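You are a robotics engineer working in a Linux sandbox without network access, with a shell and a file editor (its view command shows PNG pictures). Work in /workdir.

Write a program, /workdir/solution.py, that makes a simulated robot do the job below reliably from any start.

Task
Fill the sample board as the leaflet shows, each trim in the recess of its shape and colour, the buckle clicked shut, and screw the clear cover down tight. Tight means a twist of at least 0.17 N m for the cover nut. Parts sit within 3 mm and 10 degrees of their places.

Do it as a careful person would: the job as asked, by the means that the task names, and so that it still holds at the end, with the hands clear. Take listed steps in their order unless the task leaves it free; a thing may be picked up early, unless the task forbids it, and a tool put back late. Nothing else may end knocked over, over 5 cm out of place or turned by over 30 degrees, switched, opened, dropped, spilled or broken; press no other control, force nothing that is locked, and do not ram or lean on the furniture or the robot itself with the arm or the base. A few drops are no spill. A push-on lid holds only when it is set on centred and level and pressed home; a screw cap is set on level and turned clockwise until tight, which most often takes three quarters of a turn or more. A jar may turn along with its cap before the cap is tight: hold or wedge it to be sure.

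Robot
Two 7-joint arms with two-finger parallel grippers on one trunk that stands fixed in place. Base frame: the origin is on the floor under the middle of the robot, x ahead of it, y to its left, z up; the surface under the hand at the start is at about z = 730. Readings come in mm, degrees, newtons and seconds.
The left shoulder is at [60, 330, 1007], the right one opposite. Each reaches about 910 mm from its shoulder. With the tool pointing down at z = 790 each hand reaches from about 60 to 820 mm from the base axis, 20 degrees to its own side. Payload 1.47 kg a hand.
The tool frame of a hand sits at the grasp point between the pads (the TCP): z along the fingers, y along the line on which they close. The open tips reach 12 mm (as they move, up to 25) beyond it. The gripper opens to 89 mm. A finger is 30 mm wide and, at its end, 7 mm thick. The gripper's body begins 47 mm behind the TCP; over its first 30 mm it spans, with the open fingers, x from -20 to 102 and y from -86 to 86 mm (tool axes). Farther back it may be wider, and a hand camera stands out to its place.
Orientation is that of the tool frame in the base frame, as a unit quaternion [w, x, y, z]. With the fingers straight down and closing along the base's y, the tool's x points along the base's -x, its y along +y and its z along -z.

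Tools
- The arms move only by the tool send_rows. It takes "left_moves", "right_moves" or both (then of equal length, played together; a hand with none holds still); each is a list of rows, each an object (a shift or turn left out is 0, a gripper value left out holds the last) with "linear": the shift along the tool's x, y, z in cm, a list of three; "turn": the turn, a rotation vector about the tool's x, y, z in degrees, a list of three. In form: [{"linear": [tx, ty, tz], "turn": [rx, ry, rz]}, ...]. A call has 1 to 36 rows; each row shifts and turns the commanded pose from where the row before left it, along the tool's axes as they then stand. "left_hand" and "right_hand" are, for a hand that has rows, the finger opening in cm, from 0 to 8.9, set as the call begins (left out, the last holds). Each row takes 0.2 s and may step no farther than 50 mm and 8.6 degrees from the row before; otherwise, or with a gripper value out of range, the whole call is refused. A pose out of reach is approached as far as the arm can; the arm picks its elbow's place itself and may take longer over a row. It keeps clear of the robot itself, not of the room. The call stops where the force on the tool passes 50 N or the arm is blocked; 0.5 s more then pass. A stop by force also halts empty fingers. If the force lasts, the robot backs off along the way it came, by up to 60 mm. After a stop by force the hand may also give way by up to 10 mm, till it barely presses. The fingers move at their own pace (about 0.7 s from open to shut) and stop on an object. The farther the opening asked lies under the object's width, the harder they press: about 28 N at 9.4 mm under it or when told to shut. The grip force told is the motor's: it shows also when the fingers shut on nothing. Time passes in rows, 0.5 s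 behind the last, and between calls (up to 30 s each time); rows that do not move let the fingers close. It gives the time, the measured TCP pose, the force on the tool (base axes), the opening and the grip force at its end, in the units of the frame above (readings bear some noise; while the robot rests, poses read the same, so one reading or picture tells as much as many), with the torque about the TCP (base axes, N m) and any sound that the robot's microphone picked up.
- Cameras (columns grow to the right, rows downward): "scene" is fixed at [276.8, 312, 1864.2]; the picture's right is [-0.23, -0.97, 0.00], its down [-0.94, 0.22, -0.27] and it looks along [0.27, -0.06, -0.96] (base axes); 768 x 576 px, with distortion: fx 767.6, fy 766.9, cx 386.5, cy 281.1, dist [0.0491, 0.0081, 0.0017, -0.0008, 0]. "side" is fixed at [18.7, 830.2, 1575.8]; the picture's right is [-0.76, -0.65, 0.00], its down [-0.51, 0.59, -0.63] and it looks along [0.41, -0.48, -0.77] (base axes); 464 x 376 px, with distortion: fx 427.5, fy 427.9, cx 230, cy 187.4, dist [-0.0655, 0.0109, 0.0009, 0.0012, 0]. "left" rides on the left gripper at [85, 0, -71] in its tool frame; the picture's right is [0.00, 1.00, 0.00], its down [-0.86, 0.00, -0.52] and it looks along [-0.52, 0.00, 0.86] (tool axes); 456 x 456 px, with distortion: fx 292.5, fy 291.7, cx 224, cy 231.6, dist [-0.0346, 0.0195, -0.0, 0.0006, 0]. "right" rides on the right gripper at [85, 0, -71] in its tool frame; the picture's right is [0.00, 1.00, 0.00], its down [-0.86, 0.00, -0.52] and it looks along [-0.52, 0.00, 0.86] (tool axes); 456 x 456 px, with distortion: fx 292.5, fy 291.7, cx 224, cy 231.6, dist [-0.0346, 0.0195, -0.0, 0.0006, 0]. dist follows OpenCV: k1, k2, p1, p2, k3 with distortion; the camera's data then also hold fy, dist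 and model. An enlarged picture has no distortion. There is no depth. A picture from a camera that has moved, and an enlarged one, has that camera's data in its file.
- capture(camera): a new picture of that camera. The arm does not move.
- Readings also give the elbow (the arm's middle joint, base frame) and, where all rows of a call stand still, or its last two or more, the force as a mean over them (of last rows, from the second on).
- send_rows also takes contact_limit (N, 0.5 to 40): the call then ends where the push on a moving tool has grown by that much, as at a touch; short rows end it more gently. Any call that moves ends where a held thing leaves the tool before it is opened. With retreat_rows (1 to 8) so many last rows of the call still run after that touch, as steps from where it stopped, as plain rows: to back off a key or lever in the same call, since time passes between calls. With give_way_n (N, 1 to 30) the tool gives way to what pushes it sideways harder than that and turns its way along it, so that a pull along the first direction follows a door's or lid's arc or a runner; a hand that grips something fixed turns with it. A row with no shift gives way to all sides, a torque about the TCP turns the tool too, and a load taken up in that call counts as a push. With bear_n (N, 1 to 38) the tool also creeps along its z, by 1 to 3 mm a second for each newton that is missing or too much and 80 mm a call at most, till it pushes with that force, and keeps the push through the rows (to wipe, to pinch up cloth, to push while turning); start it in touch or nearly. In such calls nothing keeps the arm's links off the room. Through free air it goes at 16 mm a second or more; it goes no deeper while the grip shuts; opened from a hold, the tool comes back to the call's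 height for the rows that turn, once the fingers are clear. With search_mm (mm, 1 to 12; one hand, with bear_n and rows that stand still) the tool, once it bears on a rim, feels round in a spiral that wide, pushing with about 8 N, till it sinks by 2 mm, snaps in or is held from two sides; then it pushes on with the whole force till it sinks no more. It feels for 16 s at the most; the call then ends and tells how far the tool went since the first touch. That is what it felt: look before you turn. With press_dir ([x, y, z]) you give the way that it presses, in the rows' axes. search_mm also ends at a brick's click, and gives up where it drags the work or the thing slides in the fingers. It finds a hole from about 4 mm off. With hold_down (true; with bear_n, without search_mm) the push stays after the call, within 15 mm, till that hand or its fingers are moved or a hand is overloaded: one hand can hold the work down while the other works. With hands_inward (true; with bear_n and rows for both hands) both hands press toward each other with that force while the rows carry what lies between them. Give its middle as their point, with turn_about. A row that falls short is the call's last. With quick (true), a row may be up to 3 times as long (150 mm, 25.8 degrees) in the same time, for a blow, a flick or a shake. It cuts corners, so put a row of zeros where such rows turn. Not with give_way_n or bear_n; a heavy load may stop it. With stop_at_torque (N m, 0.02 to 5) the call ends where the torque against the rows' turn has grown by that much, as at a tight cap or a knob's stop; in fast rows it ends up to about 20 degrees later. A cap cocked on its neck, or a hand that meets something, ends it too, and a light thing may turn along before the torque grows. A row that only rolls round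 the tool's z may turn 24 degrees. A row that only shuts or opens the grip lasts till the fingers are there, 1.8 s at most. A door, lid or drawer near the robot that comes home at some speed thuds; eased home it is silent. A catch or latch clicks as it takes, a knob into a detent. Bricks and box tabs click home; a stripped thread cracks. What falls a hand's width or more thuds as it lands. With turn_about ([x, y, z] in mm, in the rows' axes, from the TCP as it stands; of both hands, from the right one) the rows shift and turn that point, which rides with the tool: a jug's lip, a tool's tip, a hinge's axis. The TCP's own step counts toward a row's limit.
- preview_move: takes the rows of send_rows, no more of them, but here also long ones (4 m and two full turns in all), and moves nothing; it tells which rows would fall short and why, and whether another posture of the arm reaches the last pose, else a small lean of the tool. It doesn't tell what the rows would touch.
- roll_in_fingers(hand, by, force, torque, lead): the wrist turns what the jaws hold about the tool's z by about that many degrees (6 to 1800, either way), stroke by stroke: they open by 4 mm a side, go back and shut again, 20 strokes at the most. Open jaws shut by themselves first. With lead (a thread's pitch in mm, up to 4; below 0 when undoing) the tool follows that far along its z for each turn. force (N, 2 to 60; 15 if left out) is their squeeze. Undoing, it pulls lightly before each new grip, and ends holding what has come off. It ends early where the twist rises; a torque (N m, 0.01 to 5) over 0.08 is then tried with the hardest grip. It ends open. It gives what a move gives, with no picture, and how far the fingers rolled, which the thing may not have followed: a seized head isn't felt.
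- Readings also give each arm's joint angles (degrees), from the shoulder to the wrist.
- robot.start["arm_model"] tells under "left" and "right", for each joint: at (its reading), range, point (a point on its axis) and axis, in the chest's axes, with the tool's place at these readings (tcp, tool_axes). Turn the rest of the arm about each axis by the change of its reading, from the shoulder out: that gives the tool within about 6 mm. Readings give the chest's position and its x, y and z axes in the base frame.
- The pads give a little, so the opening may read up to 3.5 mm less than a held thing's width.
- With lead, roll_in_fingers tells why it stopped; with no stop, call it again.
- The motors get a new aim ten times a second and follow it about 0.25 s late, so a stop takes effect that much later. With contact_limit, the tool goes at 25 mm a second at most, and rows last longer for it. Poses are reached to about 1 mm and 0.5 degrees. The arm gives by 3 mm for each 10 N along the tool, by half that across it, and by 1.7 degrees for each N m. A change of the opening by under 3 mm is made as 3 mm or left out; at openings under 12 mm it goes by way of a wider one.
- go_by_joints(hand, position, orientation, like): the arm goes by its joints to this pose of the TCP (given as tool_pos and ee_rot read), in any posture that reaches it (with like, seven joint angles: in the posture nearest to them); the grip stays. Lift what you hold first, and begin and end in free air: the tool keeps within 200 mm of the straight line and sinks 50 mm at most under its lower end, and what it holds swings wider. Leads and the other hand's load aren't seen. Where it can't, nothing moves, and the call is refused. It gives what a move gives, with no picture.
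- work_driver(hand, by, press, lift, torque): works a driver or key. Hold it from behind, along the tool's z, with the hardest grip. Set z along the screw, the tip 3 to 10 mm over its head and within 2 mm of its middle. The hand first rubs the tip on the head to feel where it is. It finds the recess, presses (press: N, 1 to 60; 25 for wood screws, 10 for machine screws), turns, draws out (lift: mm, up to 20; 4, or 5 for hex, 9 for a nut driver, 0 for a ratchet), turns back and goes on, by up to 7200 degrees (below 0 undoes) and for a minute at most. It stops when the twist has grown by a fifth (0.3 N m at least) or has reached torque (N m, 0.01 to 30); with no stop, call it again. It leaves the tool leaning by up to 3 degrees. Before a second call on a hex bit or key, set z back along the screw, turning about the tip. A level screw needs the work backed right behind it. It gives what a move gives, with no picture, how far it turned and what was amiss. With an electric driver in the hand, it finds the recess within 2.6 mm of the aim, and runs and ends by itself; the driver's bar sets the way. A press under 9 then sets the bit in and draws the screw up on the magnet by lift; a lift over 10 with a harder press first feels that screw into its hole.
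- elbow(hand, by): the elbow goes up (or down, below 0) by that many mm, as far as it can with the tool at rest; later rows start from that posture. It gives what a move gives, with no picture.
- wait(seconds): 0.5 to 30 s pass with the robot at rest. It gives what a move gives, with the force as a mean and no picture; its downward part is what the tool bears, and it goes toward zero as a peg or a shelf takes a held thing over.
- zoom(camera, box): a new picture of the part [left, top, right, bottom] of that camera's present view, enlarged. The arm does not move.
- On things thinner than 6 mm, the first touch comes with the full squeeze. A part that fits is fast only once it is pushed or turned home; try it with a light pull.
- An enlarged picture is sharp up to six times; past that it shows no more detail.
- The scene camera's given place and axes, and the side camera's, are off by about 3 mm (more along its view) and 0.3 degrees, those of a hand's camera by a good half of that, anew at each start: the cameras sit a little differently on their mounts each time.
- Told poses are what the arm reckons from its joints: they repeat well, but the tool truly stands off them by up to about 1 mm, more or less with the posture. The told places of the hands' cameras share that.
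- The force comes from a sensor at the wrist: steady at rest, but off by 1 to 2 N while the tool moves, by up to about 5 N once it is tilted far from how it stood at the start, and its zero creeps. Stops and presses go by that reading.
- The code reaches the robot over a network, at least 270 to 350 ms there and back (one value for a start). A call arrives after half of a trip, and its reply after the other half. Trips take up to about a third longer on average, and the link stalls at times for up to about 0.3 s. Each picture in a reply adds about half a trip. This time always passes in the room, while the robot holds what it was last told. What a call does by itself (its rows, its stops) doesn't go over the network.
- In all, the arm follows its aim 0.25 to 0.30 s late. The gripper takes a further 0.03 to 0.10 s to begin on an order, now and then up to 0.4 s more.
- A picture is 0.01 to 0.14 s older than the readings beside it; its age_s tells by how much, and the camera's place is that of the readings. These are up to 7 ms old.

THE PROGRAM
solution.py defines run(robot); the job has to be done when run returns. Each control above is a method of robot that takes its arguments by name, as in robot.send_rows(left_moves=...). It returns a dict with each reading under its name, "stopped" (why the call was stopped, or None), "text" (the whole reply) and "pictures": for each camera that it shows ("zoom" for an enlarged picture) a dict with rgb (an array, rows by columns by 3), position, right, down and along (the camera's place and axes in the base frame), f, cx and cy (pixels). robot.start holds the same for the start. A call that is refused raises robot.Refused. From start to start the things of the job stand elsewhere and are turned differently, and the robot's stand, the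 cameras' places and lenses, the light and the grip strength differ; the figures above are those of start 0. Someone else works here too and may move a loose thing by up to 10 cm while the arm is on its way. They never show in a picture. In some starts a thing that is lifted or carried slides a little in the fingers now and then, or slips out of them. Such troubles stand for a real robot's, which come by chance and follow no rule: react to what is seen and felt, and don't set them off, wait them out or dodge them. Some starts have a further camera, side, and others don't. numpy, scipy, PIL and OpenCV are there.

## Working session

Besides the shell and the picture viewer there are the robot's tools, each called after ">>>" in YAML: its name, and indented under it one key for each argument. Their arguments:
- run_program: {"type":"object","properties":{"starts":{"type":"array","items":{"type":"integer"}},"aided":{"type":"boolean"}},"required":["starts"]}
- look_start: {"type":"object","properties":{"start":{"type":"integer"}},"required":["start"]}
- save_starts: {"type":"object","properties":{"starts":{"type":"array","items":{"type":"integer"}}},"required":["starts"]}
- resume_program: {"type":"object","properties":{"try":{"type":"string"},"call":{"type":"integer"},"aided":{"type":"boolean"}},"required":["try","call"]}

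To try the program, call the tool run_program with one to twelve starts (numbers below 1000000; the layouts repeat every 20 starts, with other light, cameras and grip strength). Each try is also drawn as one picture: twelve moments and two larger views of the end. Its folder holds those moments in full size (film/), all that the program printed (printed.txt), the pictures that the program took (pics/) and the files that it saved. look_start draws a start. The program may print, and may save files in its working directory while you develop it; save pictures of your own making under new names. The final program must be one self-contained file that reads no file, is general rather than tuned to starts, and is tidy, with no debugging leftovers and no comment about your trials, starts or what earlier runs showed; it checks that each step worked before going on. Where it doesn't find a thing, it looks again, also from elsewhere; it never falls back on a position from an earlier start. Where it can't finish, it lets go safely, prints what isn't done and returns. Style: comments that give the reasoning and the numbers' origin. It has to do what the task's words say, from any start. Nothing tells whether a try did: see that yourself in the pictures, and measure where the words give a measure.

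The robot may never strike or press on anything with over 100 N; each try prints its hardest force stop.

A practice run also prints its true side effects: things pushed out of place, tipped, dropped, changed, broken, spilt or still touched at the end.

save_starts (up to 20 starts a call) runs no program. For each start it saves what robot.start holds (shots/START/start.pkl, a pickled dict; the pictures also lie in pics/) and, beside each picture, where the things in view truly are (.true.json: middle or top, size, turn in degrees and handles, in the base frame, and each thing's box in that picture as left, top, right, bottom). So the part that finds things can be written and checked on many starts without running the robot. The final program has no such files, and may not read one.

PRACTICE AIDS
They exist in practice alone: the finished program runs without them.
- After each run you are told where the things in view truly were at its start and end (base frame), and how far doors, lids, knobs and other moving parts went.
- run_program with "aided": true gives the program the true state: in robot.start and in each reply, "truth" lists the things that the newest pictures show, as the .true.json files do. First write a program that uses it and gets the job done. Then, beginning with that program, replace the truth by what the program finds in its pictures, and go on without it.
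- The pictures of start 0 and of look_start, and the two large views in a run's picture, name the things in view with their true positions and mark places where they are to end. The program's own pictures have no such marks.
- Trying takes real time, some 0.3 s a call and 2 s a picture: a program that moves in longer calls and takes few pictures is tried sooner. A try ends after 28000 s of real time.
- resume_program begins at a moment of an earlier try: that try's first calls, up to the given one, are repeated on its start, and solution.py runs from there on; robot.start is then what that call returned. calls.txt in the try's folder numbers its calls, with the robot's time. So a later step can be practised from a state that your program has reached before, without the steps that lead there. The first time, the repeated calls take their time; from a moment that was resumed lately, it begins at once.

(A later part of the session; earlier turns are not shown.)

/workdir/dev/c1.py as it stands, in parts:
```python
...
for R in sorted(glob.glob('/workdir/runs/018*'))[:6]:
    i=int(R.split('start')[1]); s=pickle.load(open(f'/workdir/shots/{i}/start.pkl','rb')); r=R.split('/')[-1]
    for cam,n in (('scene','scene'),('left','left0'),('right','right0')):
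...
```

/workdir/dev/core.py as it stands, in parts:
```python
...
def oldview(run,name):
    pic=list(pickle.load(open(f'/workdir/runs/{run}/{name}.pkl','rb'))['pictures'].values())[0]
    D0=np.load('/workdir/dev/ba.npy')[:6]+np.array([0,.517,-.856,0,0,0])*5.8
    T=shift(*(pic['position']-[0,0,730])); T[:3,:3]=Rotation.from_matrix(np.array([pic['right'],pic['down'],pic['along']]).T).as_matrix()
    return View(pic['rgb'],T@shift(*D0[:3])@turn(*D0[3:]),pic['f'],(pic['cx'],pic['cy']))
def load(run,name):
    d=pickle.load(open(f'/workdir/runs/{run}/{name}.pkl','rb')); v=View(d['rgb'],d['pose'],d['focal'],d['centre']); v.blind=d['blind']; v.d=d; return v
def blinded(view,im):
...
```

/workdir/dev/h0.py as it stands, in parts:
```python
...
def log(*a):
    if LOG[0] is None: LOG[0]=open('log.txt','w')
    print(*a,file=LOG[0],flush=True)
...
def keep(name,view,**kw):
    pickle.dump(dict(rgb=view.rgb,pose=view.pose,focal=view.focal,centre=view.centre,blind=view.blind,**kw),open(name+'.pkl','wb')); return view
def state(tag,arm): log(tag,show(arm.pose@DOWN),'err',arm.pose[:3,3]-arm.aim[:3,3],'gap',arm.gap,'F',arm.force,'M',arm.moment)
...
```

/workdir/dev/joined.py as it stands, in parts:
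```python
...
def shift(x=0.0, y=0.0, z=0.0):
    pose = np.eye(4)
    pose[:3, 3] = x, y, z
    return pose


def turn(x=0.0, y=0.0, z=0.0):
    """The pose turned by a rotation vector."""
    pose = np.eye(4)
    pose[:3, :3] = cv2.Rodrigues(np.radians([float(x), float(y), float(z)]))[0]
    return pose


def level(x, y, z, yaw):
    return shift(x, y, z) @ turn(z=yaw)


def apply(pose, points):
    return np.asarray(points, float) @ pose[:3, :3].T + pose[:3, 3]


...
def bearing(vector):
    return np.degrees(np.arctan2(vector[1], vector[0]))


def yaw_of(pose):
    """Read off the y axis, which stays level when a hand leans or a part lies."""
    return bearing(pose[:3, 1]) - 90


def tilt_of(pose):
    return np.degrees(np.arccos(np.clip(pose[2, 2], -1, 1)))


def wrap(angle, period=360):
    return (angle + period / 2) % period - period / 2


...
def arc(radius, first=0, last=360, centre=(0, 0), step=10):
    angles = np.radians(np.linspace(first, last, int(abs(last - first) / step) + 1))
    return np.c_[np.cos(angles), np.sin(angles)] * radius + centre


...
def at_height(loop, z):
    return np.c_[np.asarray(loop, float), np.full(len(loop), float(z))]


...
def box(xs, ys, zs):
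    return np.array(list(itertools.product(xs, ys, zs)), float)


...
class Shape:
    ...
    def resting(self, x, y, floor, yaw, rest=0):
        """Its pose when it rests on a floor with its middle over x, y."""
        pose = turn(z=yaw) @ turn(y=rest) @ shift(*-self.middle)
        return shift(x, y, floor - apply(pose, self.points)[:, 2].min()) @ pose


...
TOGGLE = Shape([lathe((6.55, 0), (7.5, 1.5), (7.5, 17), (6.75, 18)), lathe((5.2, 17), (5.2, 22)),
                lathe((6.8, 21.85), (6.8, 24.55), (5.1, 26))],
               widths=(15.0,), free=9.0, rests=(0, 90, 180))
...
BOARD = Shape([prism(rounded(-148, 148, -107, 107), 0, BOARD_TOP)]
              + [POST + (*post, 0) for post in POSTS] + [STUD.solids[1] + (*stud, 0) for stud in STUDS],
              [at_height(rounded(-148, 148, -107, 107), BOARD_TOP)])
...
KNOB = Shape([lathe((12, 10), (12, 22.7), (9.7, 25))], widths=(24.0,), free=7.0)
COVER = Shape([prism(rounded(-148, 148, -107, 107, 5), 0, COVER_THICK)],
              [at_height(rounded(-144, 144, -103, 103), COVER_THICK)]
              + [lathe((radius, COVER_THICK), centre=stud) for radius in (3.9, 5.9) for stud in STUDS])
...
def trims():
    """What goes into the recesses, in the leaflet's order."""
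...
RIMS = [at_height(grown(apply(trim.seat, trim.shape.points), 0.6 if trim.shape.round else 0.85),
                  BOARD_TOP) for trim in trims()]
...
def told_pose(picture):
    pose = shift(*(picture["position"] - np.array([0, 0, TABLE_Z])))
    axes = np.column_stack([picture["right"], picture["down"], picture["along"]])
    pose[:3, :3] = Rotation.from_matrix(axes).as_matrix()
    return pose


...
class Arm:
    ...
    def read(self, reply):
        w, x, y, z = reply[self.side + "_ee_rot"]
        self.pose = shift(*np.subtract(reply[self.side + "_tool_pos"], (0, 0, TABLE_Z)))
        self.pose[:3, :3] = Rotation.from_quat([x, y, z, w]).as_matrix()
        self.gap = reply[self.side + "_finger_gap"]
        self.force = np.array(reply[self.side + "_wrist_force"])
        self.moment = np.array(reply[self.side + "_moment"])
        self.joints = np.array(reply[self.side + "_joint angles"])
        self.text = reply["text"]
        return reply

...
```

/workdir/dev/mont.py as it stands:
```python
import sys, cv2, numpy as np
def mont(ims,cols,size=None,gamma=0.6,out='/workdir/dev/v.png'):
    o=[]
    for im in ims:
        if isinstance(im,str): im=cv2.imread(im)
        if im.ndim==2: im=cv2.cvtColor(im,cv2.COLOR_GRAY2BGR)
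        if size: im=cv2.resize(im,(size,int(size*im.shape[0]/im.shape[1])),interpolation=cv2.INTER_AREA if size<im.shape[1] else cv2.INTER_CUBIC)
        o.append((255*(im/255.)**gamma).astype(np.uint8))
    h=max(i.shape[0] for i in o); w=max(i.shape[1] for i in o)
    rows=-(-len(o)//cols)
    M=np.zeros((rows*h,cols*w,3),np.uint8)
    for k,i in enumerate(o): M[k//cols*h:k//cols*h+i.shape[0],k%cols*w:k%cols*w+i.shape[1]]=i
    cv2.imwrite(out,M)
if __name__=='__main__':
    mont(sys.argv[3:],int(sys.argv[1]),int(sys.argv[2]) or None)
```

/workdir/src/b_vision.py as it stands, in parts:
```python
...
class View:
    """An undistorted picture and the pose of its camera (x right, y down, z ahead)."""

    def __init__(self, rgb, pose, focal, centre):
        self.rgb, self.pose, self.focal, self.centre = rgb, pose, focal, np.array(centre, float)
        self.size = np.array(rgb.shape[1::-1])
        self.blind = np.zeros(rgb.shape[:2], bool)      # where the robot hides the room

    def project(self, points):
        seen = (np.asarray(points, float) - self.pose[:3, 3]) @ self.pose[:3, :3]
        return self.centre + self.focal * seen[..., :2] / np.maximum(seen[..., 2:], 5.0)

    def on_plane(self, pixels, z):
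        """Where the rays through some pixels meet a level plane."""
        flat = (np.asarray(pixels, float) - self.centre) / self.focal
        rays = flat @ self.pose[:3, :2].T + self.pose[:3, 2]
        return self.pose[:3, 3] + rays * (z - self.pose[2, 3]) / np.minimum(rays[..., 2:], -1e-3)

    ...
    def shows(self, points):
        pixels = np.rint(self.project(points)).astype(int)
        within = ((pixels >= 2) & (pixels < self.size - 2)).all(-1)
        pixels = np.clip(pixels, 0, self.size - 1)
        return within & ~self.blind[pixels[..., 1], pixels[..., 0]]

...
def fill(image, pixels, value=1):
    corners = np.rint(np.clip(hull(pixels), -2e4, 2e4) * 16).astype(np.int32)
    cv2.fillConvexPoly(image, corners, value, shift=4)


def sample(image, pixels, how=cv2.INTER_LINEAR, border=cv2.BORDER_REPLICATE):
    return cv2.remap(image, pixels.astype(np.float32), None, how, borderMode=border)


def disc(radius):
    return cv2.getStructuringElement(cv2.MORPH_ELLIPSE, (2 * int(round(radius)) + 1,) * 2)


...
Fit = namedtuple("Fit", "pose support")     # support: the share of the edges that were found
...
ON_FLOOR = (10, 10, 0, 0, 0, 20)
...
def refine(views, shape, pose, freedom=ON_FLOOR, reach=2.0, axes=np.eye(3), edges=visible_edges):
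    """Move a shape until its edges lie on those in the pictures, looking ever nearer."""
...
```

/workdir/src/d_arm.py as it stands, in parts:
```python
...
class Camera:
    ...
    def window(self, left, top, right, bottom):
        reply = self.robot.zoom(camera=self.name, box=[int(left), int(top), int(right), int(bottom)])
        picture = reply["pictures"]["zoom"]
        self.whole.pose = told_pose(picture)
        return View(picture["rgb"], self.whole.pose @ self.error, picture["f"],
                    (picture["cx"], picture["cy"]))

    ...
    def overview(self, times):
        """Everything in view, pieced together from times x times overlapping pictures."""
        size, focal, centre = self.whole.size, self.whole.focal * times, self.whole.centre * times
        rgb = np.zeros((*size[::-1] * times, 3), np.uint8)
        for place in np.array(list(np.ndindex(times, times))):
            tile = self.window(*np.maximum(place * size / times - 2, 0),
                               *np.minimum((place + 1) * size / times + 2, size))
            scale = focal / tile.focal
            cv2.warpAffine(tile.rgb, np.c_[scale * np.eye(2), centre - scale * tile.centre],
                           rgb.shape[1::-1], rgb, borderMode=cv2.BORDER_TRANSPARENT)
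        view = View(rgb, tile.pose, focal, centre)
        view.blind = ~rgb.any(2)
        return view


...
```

View /workdir/dev/v.png

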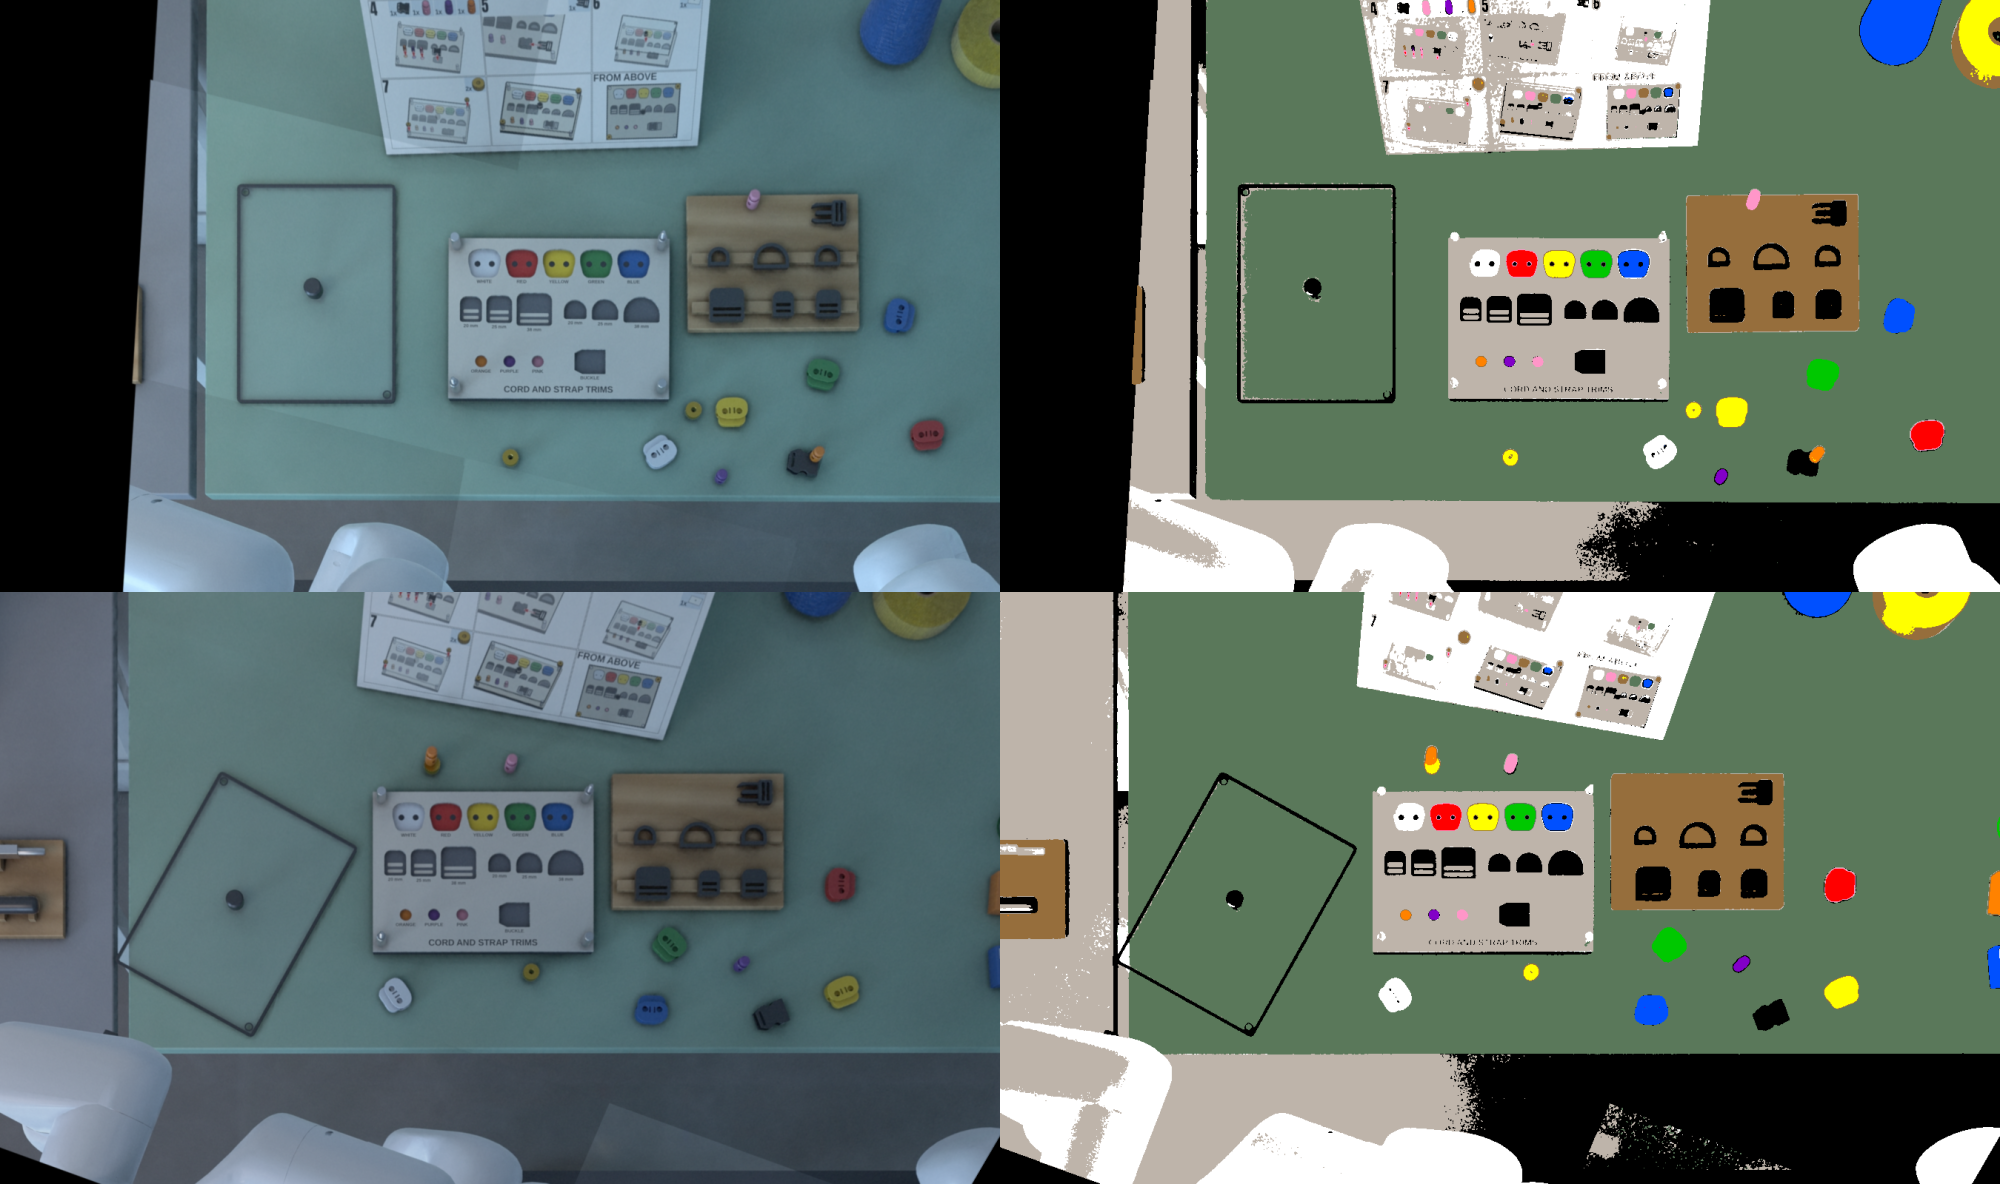

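```bash
cd /workdir && cat > src/c_finding.py <<'EOF'


def best_of(fits):
    return max(fits, key=lambda fit: fit.support)


def refine_around(views, shape, pose, spread, freedom=ON_FLOOR, **options):
    """The best fit from nine starting places, since edges lock on only from near by."""
    return best_of(refine(views, shape, shift(x, y) @ pose, freedom, **options)
                   for x, y in itertools.product((0, -spread, spread), repeat=2))


# ---------------------------------------------------------------- finding things

# Each paint's log red/green, log green and log blue/green, less the table's, which
# takes out the camera's exposure and colour cast.
PAINTS = {"table": (0, -0.1, 0), "wood": (0.5, -0.3, -0.25), "board": (0.3, 0.2, 0.02),
          "white": (0.2, 0.47, 0.17), "black": (0.18, -0.95, 0.18), "red": (1.38, -1.0, 0.12),
          "yellow": (0.45, 0, -1.0), "green": (-0.45, -0.3, -0.39), "blue": (-0.3, -0.5, 0.68),
          "purple": (0.49, -0.6, 0.72), "pink": (0.68, -0.1, 0.28), "orange": (0.85, -0.25, -0.54)}


def tones(rgb):
    logs = np.log(rgb.astype(np.float32) + 4)
    return logs - logs[..., 1:2] * np.float32((1, 0, 1))


def table_tone(rgb, otherwise=None):
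    """The table is the one large thing that is mildly green."""
    found = tones(cv2.resize(rgb, (120, 120), interpolation=cv2.INTER_AREA)).reshape(-1, 3)
    greenish = abs(-(found[:, 0] + found[:, 2]) / 2 - 0.22) < 0.11
    return np.median(found[greenish], 0) if otherwise is None or greenish.mean() > 0.2 else otherwise


class Chart:
    """A grid over the table, with columns along x and rows along y."""

    def __init__(self, middle, half, step=1.0):
        half = np.ceil(np.broadcast_to(half, 2) / step).astype(int)
        self.low, self.step = middle - half * step, step
        self.places = self.low + step * np.dstack(np.meshgrid(*map(np.arange, 2 * half + 1)))

    def cells(self, points):
        return (np.asarray(points)[..., :2] - self.low) / self.step

    def blank(self):
        return np.zeros(self.places.shape[:2], np.float32)

    def draw(self, solids):
        image = self.blank()
        for solid in solids:
            fill(image, self.cells(solid))
        return image

    def read(self, image, points):
        cells = np.clip(np.rint(self.cells(points)), 0, np.array(image.shape[::-1]) - 1).astype(int)
        return image[cells[..., 1], cells[..., 0]]

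    def paints(self, view, z):
        """Where a picture shows each paint, were everything at height z, and what it shows at all."""
        points = np.dstack([self.places, self.blank() + z])
        found = tones(sample(view.smooth, view.project(points))) - view.table
        # Shade changes the brightness far more than the hue, so brightness counts a quarter.
        weights, known = np.float32((1, 1 / 16, 1)), np.float32(list(PAINTS.values()))
        nearest = (found @ (known * weights).T - known ** 2 @ weights / 2).argmax(2)
        seen = view.shows(points)
        return {name: seen & (nearest == k) for k, name in enumerate(PAINTS)}, seen


def widen(image, radius):
    """Grow what is high in an image, or shrink it by a negative radius."""
    work = cv2.dilate if radius > 0 else cv2.erode
    return work(image.astype(np.float32), disc(abs(radius)))


def balanced(inner, outer):
    """A stencil that gives 1 where the inner part is wholly covered and the outer not at all."""
    return inner / inner.sum() - outer / outer.sum()


def lay_stencil(chart, mask, inner, outer, yaws):
    """Where on the table a large flat thing fits best.  The stencil comes in 1 mm cells."""
    def coarse(image):
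        return cv2.blur(image.astype(np.float32), (3, 3))[::3, ::3]

    evidence, stencil, half, found = coarse(mask), balanced(inner, outer), len(inner) // 2, []
    for yaw in yaws:
        turned = cv2.warpAffine(stencil, cv2.getRotationMatrix2D((half, half), -yaw, 1), inner.shape)
        _, score, _, corner = cv2.minMaxLoc(cv2.matchTemplate(evidence, coarse(turned), cv2.TM_CCORR))
        found.append(Fit(level(*chart.low + 3 * np.array(corner) + half, 0, yaw), score))
    return best_of(found)


def find_board(view, chart, paints):
    """A pale slab with its pattern of recesses."""
    stencil = Chart(0, 195)
    slab, recesses = stencil.draw(BOARD.solids), stencil.draw(RIMS)
    rough = lay_stencil(chart, paints["board"] | paints["white"], slab - recesses,
                        widen(slab, 10) - slab + recesses, range(0, 360, 3))
    fit = refine([view], BOARD, rough.pose, (10, 10, 4, 0, 0, 5), 5.0)
    return fit.pose if rough.support > 0.5 and fit.support > 0.5 else None


def find_cover(view, chart, paints, floor):
    """A thin dark frame round a dark knob."""
    stencil = Chart(0, 195)
    pane = stencil.draw(COVER.solids)
    dark = widen(pane, 1) - widen(pane, -5) + stencil.draw(KNOB.solids)
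    rough = lay_stencil(chart, widen(paints["black"], 3), dark, widen(dark, 12) - widen(dark, 6),
                        range(0, 180, 2))
    fit = refine([view], COVER, shift(z=floor) @ rough.pose, reach=5.0)
    return fit.pose if rough.support > 0.3 and fit.support > 0.4 else None


def match_outline(view, shape, colour, middle, radius, floor):
    """Likely poses near a place: the thing's colour just inside its outline and not outside."""
    z = floor + shape.height / 2
    stencil = Chart(middle, 1.4 * shape.radius + 5)
    chart = Chart(middle, 1.4 * shape.radius + 5 + radius)
    paints, seen = chart.paints(view, z)
    evidence, found = np.float32(paints[colour] - seen / 2), []
    for rest in shape.rests:
        fits = []
        for yaw in range(0, 360, 360 if shape.round and rest != 90 else 10):
            pose = shape.resting(*middle, floor, yaw, rest)
            body = stencil.draw(view.on_plane(view.project(apply(pose, solid)), z)
                                for solid in shape.solids)
            bands = balanced(body - widen(body, -3), widen(body, 3) - body)
            # What is hidden counts against a pose only a little.
            shown = cv2.matchTemplate(np.float32(seen), abs(bands) / 2, cv2.TM_CCORR)
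            scores = cv2.matchTemplate(evidence, bands, cv2.TM_CCORR) / (0.75 * shown + 0.25)
            _, score, _, corner = cv2.minMaxLoc(scores)
            fits.append(Fit(shift(*chart.low + corner - stencil.low) @ pose, score))
        found += [fit for k, fit in enumerate(fits)
                  if fit.support >= max(fits[k - 1].support, fits[(k + 1) % len(fits)].support)]
    return sorted(found, key=lambda fit: -fit.support)[:5]


def patches(chart, mask):
    """Middle and radius of each patch from half a toggle's size to that of three large trims."""
    _, _, stats, _ = cv2.connectedComponentsWithStats(np.uint8(widen(widen(mask, -1), 1)))
    return [(chart.low + (left + width / 2, top + height / 2), max(width, height) / 2)
            for left, top, width, height, area in stats[1:] if 80 < area < 5000 and max(width, height) < 130]


def cross_hole(views, pose):
    """An upright toggle's pose with y along its cord hole, whose mouths are dark spots."""
    angles = np.arange(0, 360, 2.0)
    outward = at_height(arc(1, 0, 358, step=2), 0)
    pose, darkness, weight = level(*pose[:3, 3], 0), 0, 1e-3
    for view in views:
        rings = np.stack([7.5 * outward + (0, 0, z) for z in HOLE_RINGS])
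        light = np.log(sample(view.smooth, view.project(apply(pose, rings))).sum(2) + 12)
        facing = np.cos(np.radians(angles - bearing(view.pose[:3, 3] - pose[:3, 3])))
        facing = np.maximum(facing - 0.3, 0) * view.shows(apply(pose, rings[1]))
        darkness = darkness + facing * ((light[0] + light[-1]) / 2 - light[1:-1].mean(0))
        weight = weight + facing
    darkness = darkness.reshape(2, -1).sum(0) / weight.reshape(2, -1).sum(0)
    return pose @ turn(z=np.angle(darkness @ np.exp(2j * np.radians(angles[:90])), deg=True) / 2 - 90)
HOLE_RINGS = (5, 9, 10, 11, 15)
EOF
python3 - <<'EOF'
p='/workdir/src/b_vision.py'; s=open(p).read()
s=s.replace('''    def __init__(self, rgb, pose, focal, centre):
        self.rgb, self.pose, self.focal, self.centre = rgb, pose, focal, np.array(centre, float)
''','''    def __init__(self, rgb, pose, focal, centre, table=None):
        self.rgb, self.pose, self.focal, self.centre = rgb, pose, focal, np.array(centre, float)
        self.table = table_tone(rgb, otherwise=table)
''')
open(p,'w').write(s)
p='/workdir/src/d_arm.py'; s=open(p).read()
s=s.replace('''        return View(picture["rgb"], self.whole.pose @ self.error, picture["f"],
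                    (picture["cx"], picture["cy"]))''','''        return View(picture["rgb"], self.whole.pose @ self.error, picture["f"],
                    (picture["cx"], picture["cy"]), self.whole.table)''').replace("view = View(rgb, tile.pose, focal, centre)","view = View(rgb, tile.pose, focal, centre, self.whole.table)")
open(p,'w').write(s)
p='/workdir/dev/core.py'; s=open(p).read()
s=s.replace("d['focal'],d['centre']); v.blind","d['focal'],d['centre'],d.get('table',np.float32((-.44,4.35,.03)))); v.blind")
open(p,'w').write(s)
p='/workdir/dev/h0.py'; s=open(p).read()
s=s.replace("blind=view.blind,**kw","blind=view.blind,table=view.table,**kw")
open(p,'w').write(s)
EOF
cd dev; cat > c3.py <<'EOF'
from core import *
ims=[]
for f in sorted(glob.glob('/workdir/runs/018*/toggle*_0.pkl')):
    r,n=f.split('/')[-2:]; V=[load(r,n[:-5]+k) for k in '01']; t=V[0].d['truth']; c=np.array(t['centre'])-(0,0,730); floor=max(c[2]-13,0)
    t0=time.time(); C=match_outline(V[1],TOGGLE,'orange',c[:2],15,floor)
    best=max((match_outline(V[1],TOGGLE,col,c[:2],15,floor) for col in ('orange','pink','purple')),key=lambda C:C[0].support)
    F=[refine(V,TOGGLE,k.pose,(5,5,5,0,0,20)) for k in best]; f=best_of(F); P=cross_hole(V,f.pose)
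    print(r,n,[round(k.support,2) for k in best],[round(float(k.support),2) for k in F],apply(f.pose,TOGGLE.middle)-c,round(tilt_of(f.pose)),round(wrap(yaw_of(P)-t['yaw'],180),1))
    ims+=[draw(v,[],crop=(c,20,160)) for v in V]
mont(ims,12,None,1)
EOF
python3 c3.py
```

```text
018_start21 toggle11_0.pkl [0.44, 0.44, 0.43, 0.43, 0.42] [0.35, 0.63, 0.32, 0.87, 0.21] [-0.46  0.38 -0.09] 0 -0.4
018_start21 toggle12_0.pkl [0.61, 0.6, 0.56, 0.56, 0.32] [0.85, 0.62, 0.28, 0.31, 0.19] [0.16 0.28 0.2 ] 0 2.1
018_start21 toggle13_0.pkl [0.78, 0.76, 0.65, 0.59, 0.32] [0.64, 0.91, 0.29, 0.26, 0.16] [-0.37 -0.48  0.11] 0 -25.5
018_start24 toggle11_0.pkl [0.69, 0.66, 0.58, 0.56, 0.32] [0.96, 0.62, 0.23, 0.27, 0.19] [0.47 0.28 0.78] 0 -3.8
018_start24 toggle12_0.pkl [0.72, 0.69, 0.59, 0.58, 0.32] [0.83, 0.53, 0.26, 0.26, 0.14] [ 0.89  0.51 -0.53] 0 -0.5
018_start24 toggle13_0.pkl [0.76, 0.68, 0.61, 0.59, 0.31] [0.79, 0.59, 0.26, 0.25, 0.16] [-0.02 -0.24 -0.3 ] 0 5.4
018_start25 toggle11_0.pkl [0.6, 0.58, 0.51, 0.51, 0.3] [0.98, 0.64, 0.25, 0.29, 0.21] [-0.07  0.08  0.1 ] 0 -2.9
018_start25 toggle12_0.pkl [0.71, 0.69, 0.61, 0.58, 0.32] [0.88, 0.62, 0.26, 0.31, 0.18] [-0.12 -0.88 -0.09] 0 0.1
018_start25 toggle13_0.pkl [0.79, 0.72, 0.63, 0.58, 0.31] [0.82, 0.55, 0.25, 0.23, 0.19] [-0.05  2.04 -0.12] 0 -1.1
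018_start26 toggle11_0.pkl [0.63, 0.6, 0.56, 0.55, 0.4] [0.79, 0.53, 0.29, 0.37, 0.3] [-0.11  0.29  0.52] 0 1.2
018_start26 toggle12_0.pkl [0.65, 0.6, 0.56, 0.54, 0.52] [0.79, 0.61, 0.24, 0.24, 0.23] [ 0.71  0.55 -0.38] 0 3.1
018_start26 toggle13_0.pkl [0.87, 0.8, 0.68, 0.67, 0.31] [0.82, 0.57, 0.26, 0.26, 0.18] [0.21 0.26 0.31] 0 0.3
018_start27 toggle12_0.pkl [0.71, 0.66, 0.57, 0.57, 0.32] [0.89, 0.59, 0.26, 0.23, 0.17] [-0.38  0.54 -0.2 ] 0 1.9
018_start27 toggle13_0.pkl [0.73, 0.69, 0.6, 0.59, 0.31] [0.94, 0.63, 0.27, 0.23, 0.19] [-0.33  0.82  0.02] 0 -1.5
018_start33 toggle11_0.pkl [0.52, 0.51, 0.48, 0.46, 0.35] [0.24, 0.83, 0.28, 0.6, 0.21] [-0.26  0.46  0.32] 0 -3.5
018_start33 toggle12_0.pkl [0.75, 0.74, 0.62, 0.6, 0.32] [0.63, 0.53, 0.3, 0.27, 0.22] [-0.11  0.14 -0.19] 0 4.8
018_start34 toggle11_0.pkl [0.64, 0.59, 0.52, 0.51, 0.5] [0.77, 0.62, 0.28, 0.27, 0.27] [ 0.07  0.39 -0.21] 0 -3.1
018_start34 toggle12_0.pkl [0.73, 0.67, 0.6, 0.58, 0.31] [0.91, 0.62, 0.22, 0.26, 0.25] [ 0.01  0.17 -0.6 ] 0 4.4
018_start34 toggle13_0.pkl [0.76, 0.74, 0.67, 0.67, 0.32] [0.75, 0.55, 0.3, 0.24, 0.16] [ 0.38 -0.2   0.5 ] 90 59.0
018_start35 toggle11_0.pkl [0.48, 0.44, 0.44, 0.44, 0.44] [0.71, 0.57, 0.29, 0.31, 0.31] [ 0.55 -0.08  0.72] 0 -8.6
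018_start35 toggle12_0.pkl [0.75, 0.7, 0.66, 0.64, 0.31] [0.7, 0.51, 0.28, 0.28, 0.13] [ 0.52 -0.56  0.12] 0 -5.4
018_start35 toggle13_0.pkl [0.79, 0.74, 0.61, 0.61, 0.32] [0.92, 0.57, 0.28, 0.24, 0.19] [0.6  0.   0.03] 0 2.8
018_start37 toggle11_0.pkl [0.6, 0.58, 0.57, 0.56, 0.38] [0.9, 0.31, 0.22, 0.64, 0.19] [-0.65  0.63 -0.47] 0 0.4
018_start37 toggle12_0.pkl [0.68, 0.63, 0.58, 0.57, 0.32] [0.87, 0.64, 0.27, 0.27, 0.2] [ 0.06  0.54 -0.64] 0 0.9
018_start37 toggle13_0.pkl [0.76, 0.74, 0.61, 0.59, 0.32] [0.89, 0.56, 0.23, 0.23, 0.15] [ 0.08  0.8  -0.29] 0 1.4
018_start38 toggle11_0.pkl [0.59, 0.59, 0.5, 0.49, 0.33] [0.6, 0.77, 0.23, 0.29, 0.19] [ 0.2   0.09 -0.12] 0 -3.5
018_start38 toggle12_0.pkl [0.69, 0.69, 0.61, 0.57, 0.32] [0.89, 0.62, 0.3, 0.26, 0.19] [-0.8  -1.05 -0.04] 0 2.6
018_start38 toggle13_0.pkl [0.82, 0.79, 0.65, 0.65, 0.32] [0.78, 0.54, 0.31, 0.29, 0.24] [0.57 0.12 0.4 ] 0 2.9
```

View /workdir/dev/v.png

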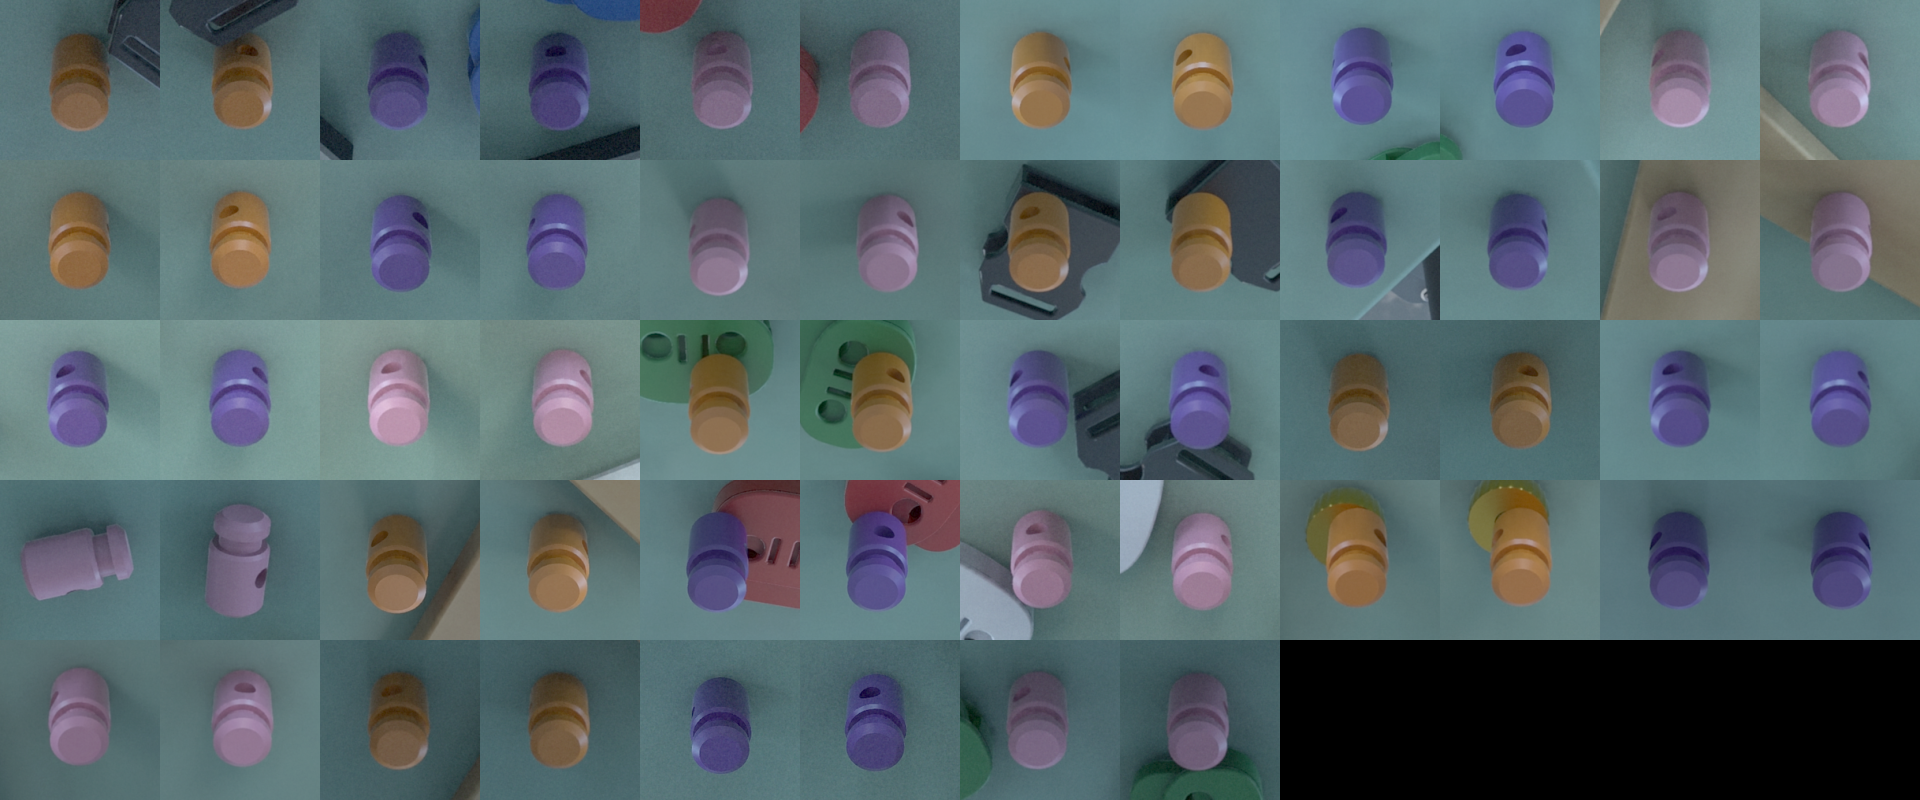

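```bash
cd /workdir/dev; cat > c4.py <<'EOF'
from core import *
import collections
D=[];S=collections.defaultdict(list)
for f in sorted(glob.glob('/workdir/runs/018*/toggle*_0.pkl')):
    r,n=f.split('/')[-2:]; V=[load(r,n[:-5]+k) for k in '01']; t=V[0].d['truth']; c=np.array(t['centre'])-(0,0,730)
    if c[2]<10: continue
    col={'11':'orange','12':'purple','13':'pink'}[n[6:8]]
    f=refine(V,TOGGLE,level(*c[:2],c[2]-13,t['yaw']),(5,5,5,0,0,0)); D.append((r,n,f.pose,t['yaw'],col))
    for v in V:
        P=refine([v],TOGGLE,f.pose,(2,2,0,0,0,0),1.).pose; b=bearing(apply(inv(P),v.pose[:3,3]))
        side=np.stack([at_height(arc(7.5,b-50,b+50),z) for z in (2,4,6)]); top=np.stack([at_height(arc(q),26) for q in (1,3,4)])
        for k,p in (('side',side),('top',top)): S[col,k].append(np.median((tones(sample(v.smooth,v.project(apply(P,p))))-v.table).reshape(-1,3),0))
        g=np.stack([at_height(arc(7.5,0,359,step=1),z) for z in np.arange(18,0,-.125)]); u=np.log(sample(v.smooth,v.project(apply(P,g))).sum(2)+12); w=(np.cos(np.radians(np.arange(360)-b))>.5)*1.
        S['u'].append((u-np.median(u,0))*w); S['w'].append(w)
pickle.dump(D,open('tog.pkl','wb'))
u=sum(S.pop('u')).reshape(-1,2,180).sum(1)/sum(S.pop('w')).reshape(2,180).sum(0)
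for k in sorted(S): print(k,np.mean(S[k],0),np.std(S[k],0))
print(np.c_[np.arange(18,0,-.5),u[::4,85:95].mean(1)].T); print(u[50:60,60:121:3].mean(0))
EOF
python3 c4.py
```

```text
('orange', 'side') [ 0.71 -0.69 -0.56] [0.08 0.26 0.22]
('orange', 'top') [ 0.84 -0.22 -0.56] [0.03 0.07 0.08]
('pink', 'side') [ 0.58 -0.52  0.24] [0.05 0.17 0.03]
('pink', 'top') [ 0.69 -0.04  0.29] [0.02 0.05 0.01]
('purple', 'side') [ 0.34 -0.96  0.63] [0.14 0.2  0.13]
('purple', 'top') [ 0.58 -0.76  0.8 ] [0.03 0.07 0.06]
[[18.   17.5  17.   16.5  16.   15.5  15.   14.5  14.   13.5  13.   12.5  12.   11.5  11.   10.5  10.    9.5   9.    8.5   8.    7.5   7.    6.5   6.    5.5   5.    4.5   4.    3.5   3.    2.5
   2.    1.5   1.    0.5 ]
 [ 0.36  0.34  0.29  0.23  0.19  0.16  0.15  0.13  0.05 -0.16 -0.39 -0.51 -0.53 -0.51 -0.49 -0.45 -0.41 -0.37 -0.29 -0.18 -0.05  0.02  0.05  0.04  0.04  0.03  0.02  0.01  0.   -0.01 -0.02 -0.03
  -0.04 -0.05 -0.06 -0.07]]
[ 0.02  0.02  0.02 -0.09 -0.35 -0.45 -0.45 -0.46 -0.47 -0.49 -0.5  -0.51 -0.52 -0.52 -0.5  -0.49 -0.36 -0.11  0.01  0.02  0.02]
```

```bash
cd /workdir && python3 - <<'EOF'
p='src/c_finding.py'; s=open(p).read()
s=s[:s.index('def cross_hole')]+'''def cross_hole(views, pose):
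    """An upright toggle's pose with y along its cord hole.

    The hole's two mouths are dark spots 44 degrees wide, from 8 to 14 mm up the barrel.
    """
    angles, darkness, weight = np.arange(360), 0, 0.05
    rings = np.stack([at_height(arc(7.5, 0, 359, step=1), z) for z in (6, 10.5, 11, 11.5, 12, 15)])
    for view in views:
        foot = refine([view], TOGGLE, pose, (1, 1, 0, 0, 0, 0), 0.7).pose[:3, 3]
        light = np.log(sample(view.smooth, view.project(rings + foot)).sum(2) + 12)
        facing = np.cos(np.radians(angles - bearing(view.pose[:3, 3] - foot)))
        facing = np.maximum(facing - 0.1, 0) * view.shows(rings[2] + foot)
        darkness = darkness + facing * (np.minimum(light[0], light[-1]) - light[1:-1].mean(0))
        weight = weight + facing
    darkness = darkness.reshape(2, -1).sum(0) / weight.reshape(2, -1).sum(0)
    off = abs(wrap(angles[:180, None] - angles[:180], 180))
    mouth = np.argmax(balanced(off <= 22, (off > 22) & (off <= 40)) @ darkness)
    return pose @ turn(z=mouth - 90 - yaw_of(pose))
'''
s=s.replace('''"yellow": (0.45, 0, -1.0)''','''"yellow": (0.43, 0, -1.05)''').replace('''"purple": (0.49, -0.6, 0.72), "pink": (0.68, -0.1, 0.28), "orange": (0.85, -0.25, -0.54)''','''"purple": (0.45, -0.8, 0.7), "pink": (0.66, -0.25, 0.27), "orange": (0.81, -0.4, -0.58)''')
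open(p,'w').write(s)
EOF
cd dev; python3 - <<'EOF'
from core import *
o=[]
for r,n,P,yaw,col in pickle.load(open('tog.pkl','rb')):
    V=[load(r,n[:-5]+k) for k in '01']; o.append(wrap(yaw_of(cross_hole(V,P@turn(z=33)))-yaw,180))
print(np.array(o))
EOF
python3 c3.py | cut -c1-110 | head -12
```

```text
[-10.   0.   1.  -1.  -1.   1.  -1.  -2.   0.   0.   1.   1.   0.  -1.  -1.   1.  -3.  -0.   1.  -1.   6.  -1.   1.   0.   1.   0.   1.]
018_start21 toggle11_0.pkl [0.45, 0.45, 0.44, 0.44, 0.43] [0.35, 0.22, 0.62, 0.21, 0.87] [-0.46  0.38 -0.09] 0
018_start21 toggle12_0.pkl [0.63, 0.62, 0.57, 0.56, 0.32] [0.85, 0.62, 0.28, 0.31, 0.16] [0.16 0.28 0.2 ] 0 0.
018_start21 toggle13_0.pkl [0.78, 0.77, 0.65, 0.59, 0.33] [0.64, 0.91, 0.29, 0.26, 0.16] [-0.37 -0.48  0.11] 0
018_start24 toggle11_0.pkl [0.69, 0.65, 0.58, 0.56, 0.31] [0.96, 0.62, 0.23, 0.27, 0.13] [0.47 0.28 0.78] 0 -1
018_start24 toggle12_0.pkl [0.73, 0.7, 0.6, 0.58, 0.32] [0.83, 0.53, 0.26, 0.26, 0.14] [ 0.89  0.51 -0.53] 0 -
018_start24 toggle13_0.pkl [0.77, 0.7, 0.62, 0.6, 0.32] [0.79, 0.59, 0.26, 0.25, 0.16] [-0.02 -0.24 -0.3 ] 0 1
018_start25 toggle11_0.pkl [0.59, 0.57, 0.52, 0.51, 0.31] [0.98, 0.64, 0.25, 0.28, 0.15] [-0.07  0.08  0.1 ] 0
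018_start25 toggle12_0.pkl [0.73, 0.71, 0.62, 0.59, 0.32] [0.88, 0.62, 0.26, 0.28, 0.18] [-0.12 -0.88 -0.09] 0
018_start25 toggle13_0.pkl [0.8, 0.73, 0.64, 0.59, 0.58] [0.82, 0.55, 0.25, 0.24, 0.23] [-0.05  2.04 -0.12] 0 
018_start26 toggle11_0.pkl [0.64, 0.61, 0.56, 0.55, 0.41] [0.79, 0.53, 0.29, 0.37, 0.3] [-0.11  0.29  0.52] 0 
018_start26 toggle12_0.pkl [0.67, 0.62, 0.57, 0.54, 0.53] [0.79, 0.6, 0.24, 0.24, 0.23] [ 0.71  0.55 -0.38] 0 
018_start26 toggle13_0.pkl [0.87, 0.8, 0.68, 0.68, 0.32] [0.82, 0.57, 0.26, 0.26, 0.2] [0.21 0.26 0.31] 0 1.0
```

```bash
cd /workdir/dev; cat > c5.py <<'EOF'
from core import *
ims=[]
for i in range(40):
    s=pickle.load(open(f'/workdir/shots/{i}/start.pkl','rb'))
    for cam in ('side','scene'):
        if cam not in s['pictures']: continue
        p=s['pictures'][cam]; v=View(p['rgb'],told_pose(p),p['f'],(p['cx'],p['cy']))
        for side in ('left','right'):
            w,x,y,z=s[side+'_ee_rot']; T=shift(*np.subtract(s[side+'_tool_pos'],(0,0,730))); T[:3,:3]=Rotation.from_quat([x,y,z,w]).as_matrix()
            e=apply(inv(T),v.pose[:3,3])-(0,0,-100); e/=norm(e)
            if v.shows(apply(T,box((-60,110),(0,),(-200,0)))).all(): ims.append((abs(e[1]),i,cam,side,v,T))
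ims.sort(key=lambda a:-a[0]); print([a[:4] for a in ims[:8]]); o=[]
for a in ims[:4]+[a for a in ims if a[2]=='scene'][:4]:
    v,T=a[4:]; pts=np.array([(x,0,z) for x in range(-80,121,20) for z in range(-260,21,20)],float)
    o.append(draw(v,[(None,T)],crop=(apply(T,(10,0,-110)),170,480),edges=lambda v,s,p:(pts,0)))
mont(o,4,None,1)
EOF
python3 c5.py
```

```text
[(np.float64(0.9424445339421148), 12, 'side', 'left'), (np.float64(0.9208680653577225), 9, 'side', 'left'), (np.float64(0.8744443425480594), 31, 'side', 'left'), (np.float64(0.8643182730324404), 1, 'side', 'left'), (np.float64(0.853628332778093), 24, 'side', 'left'), (np.float64(0.8468659232059987), 36, 'side', 'left'), (np.float64(0.845424423091688), 13, 'side', 'left'), (np.float64(0.8444143120096088), 17, 'side', 'left')]
```

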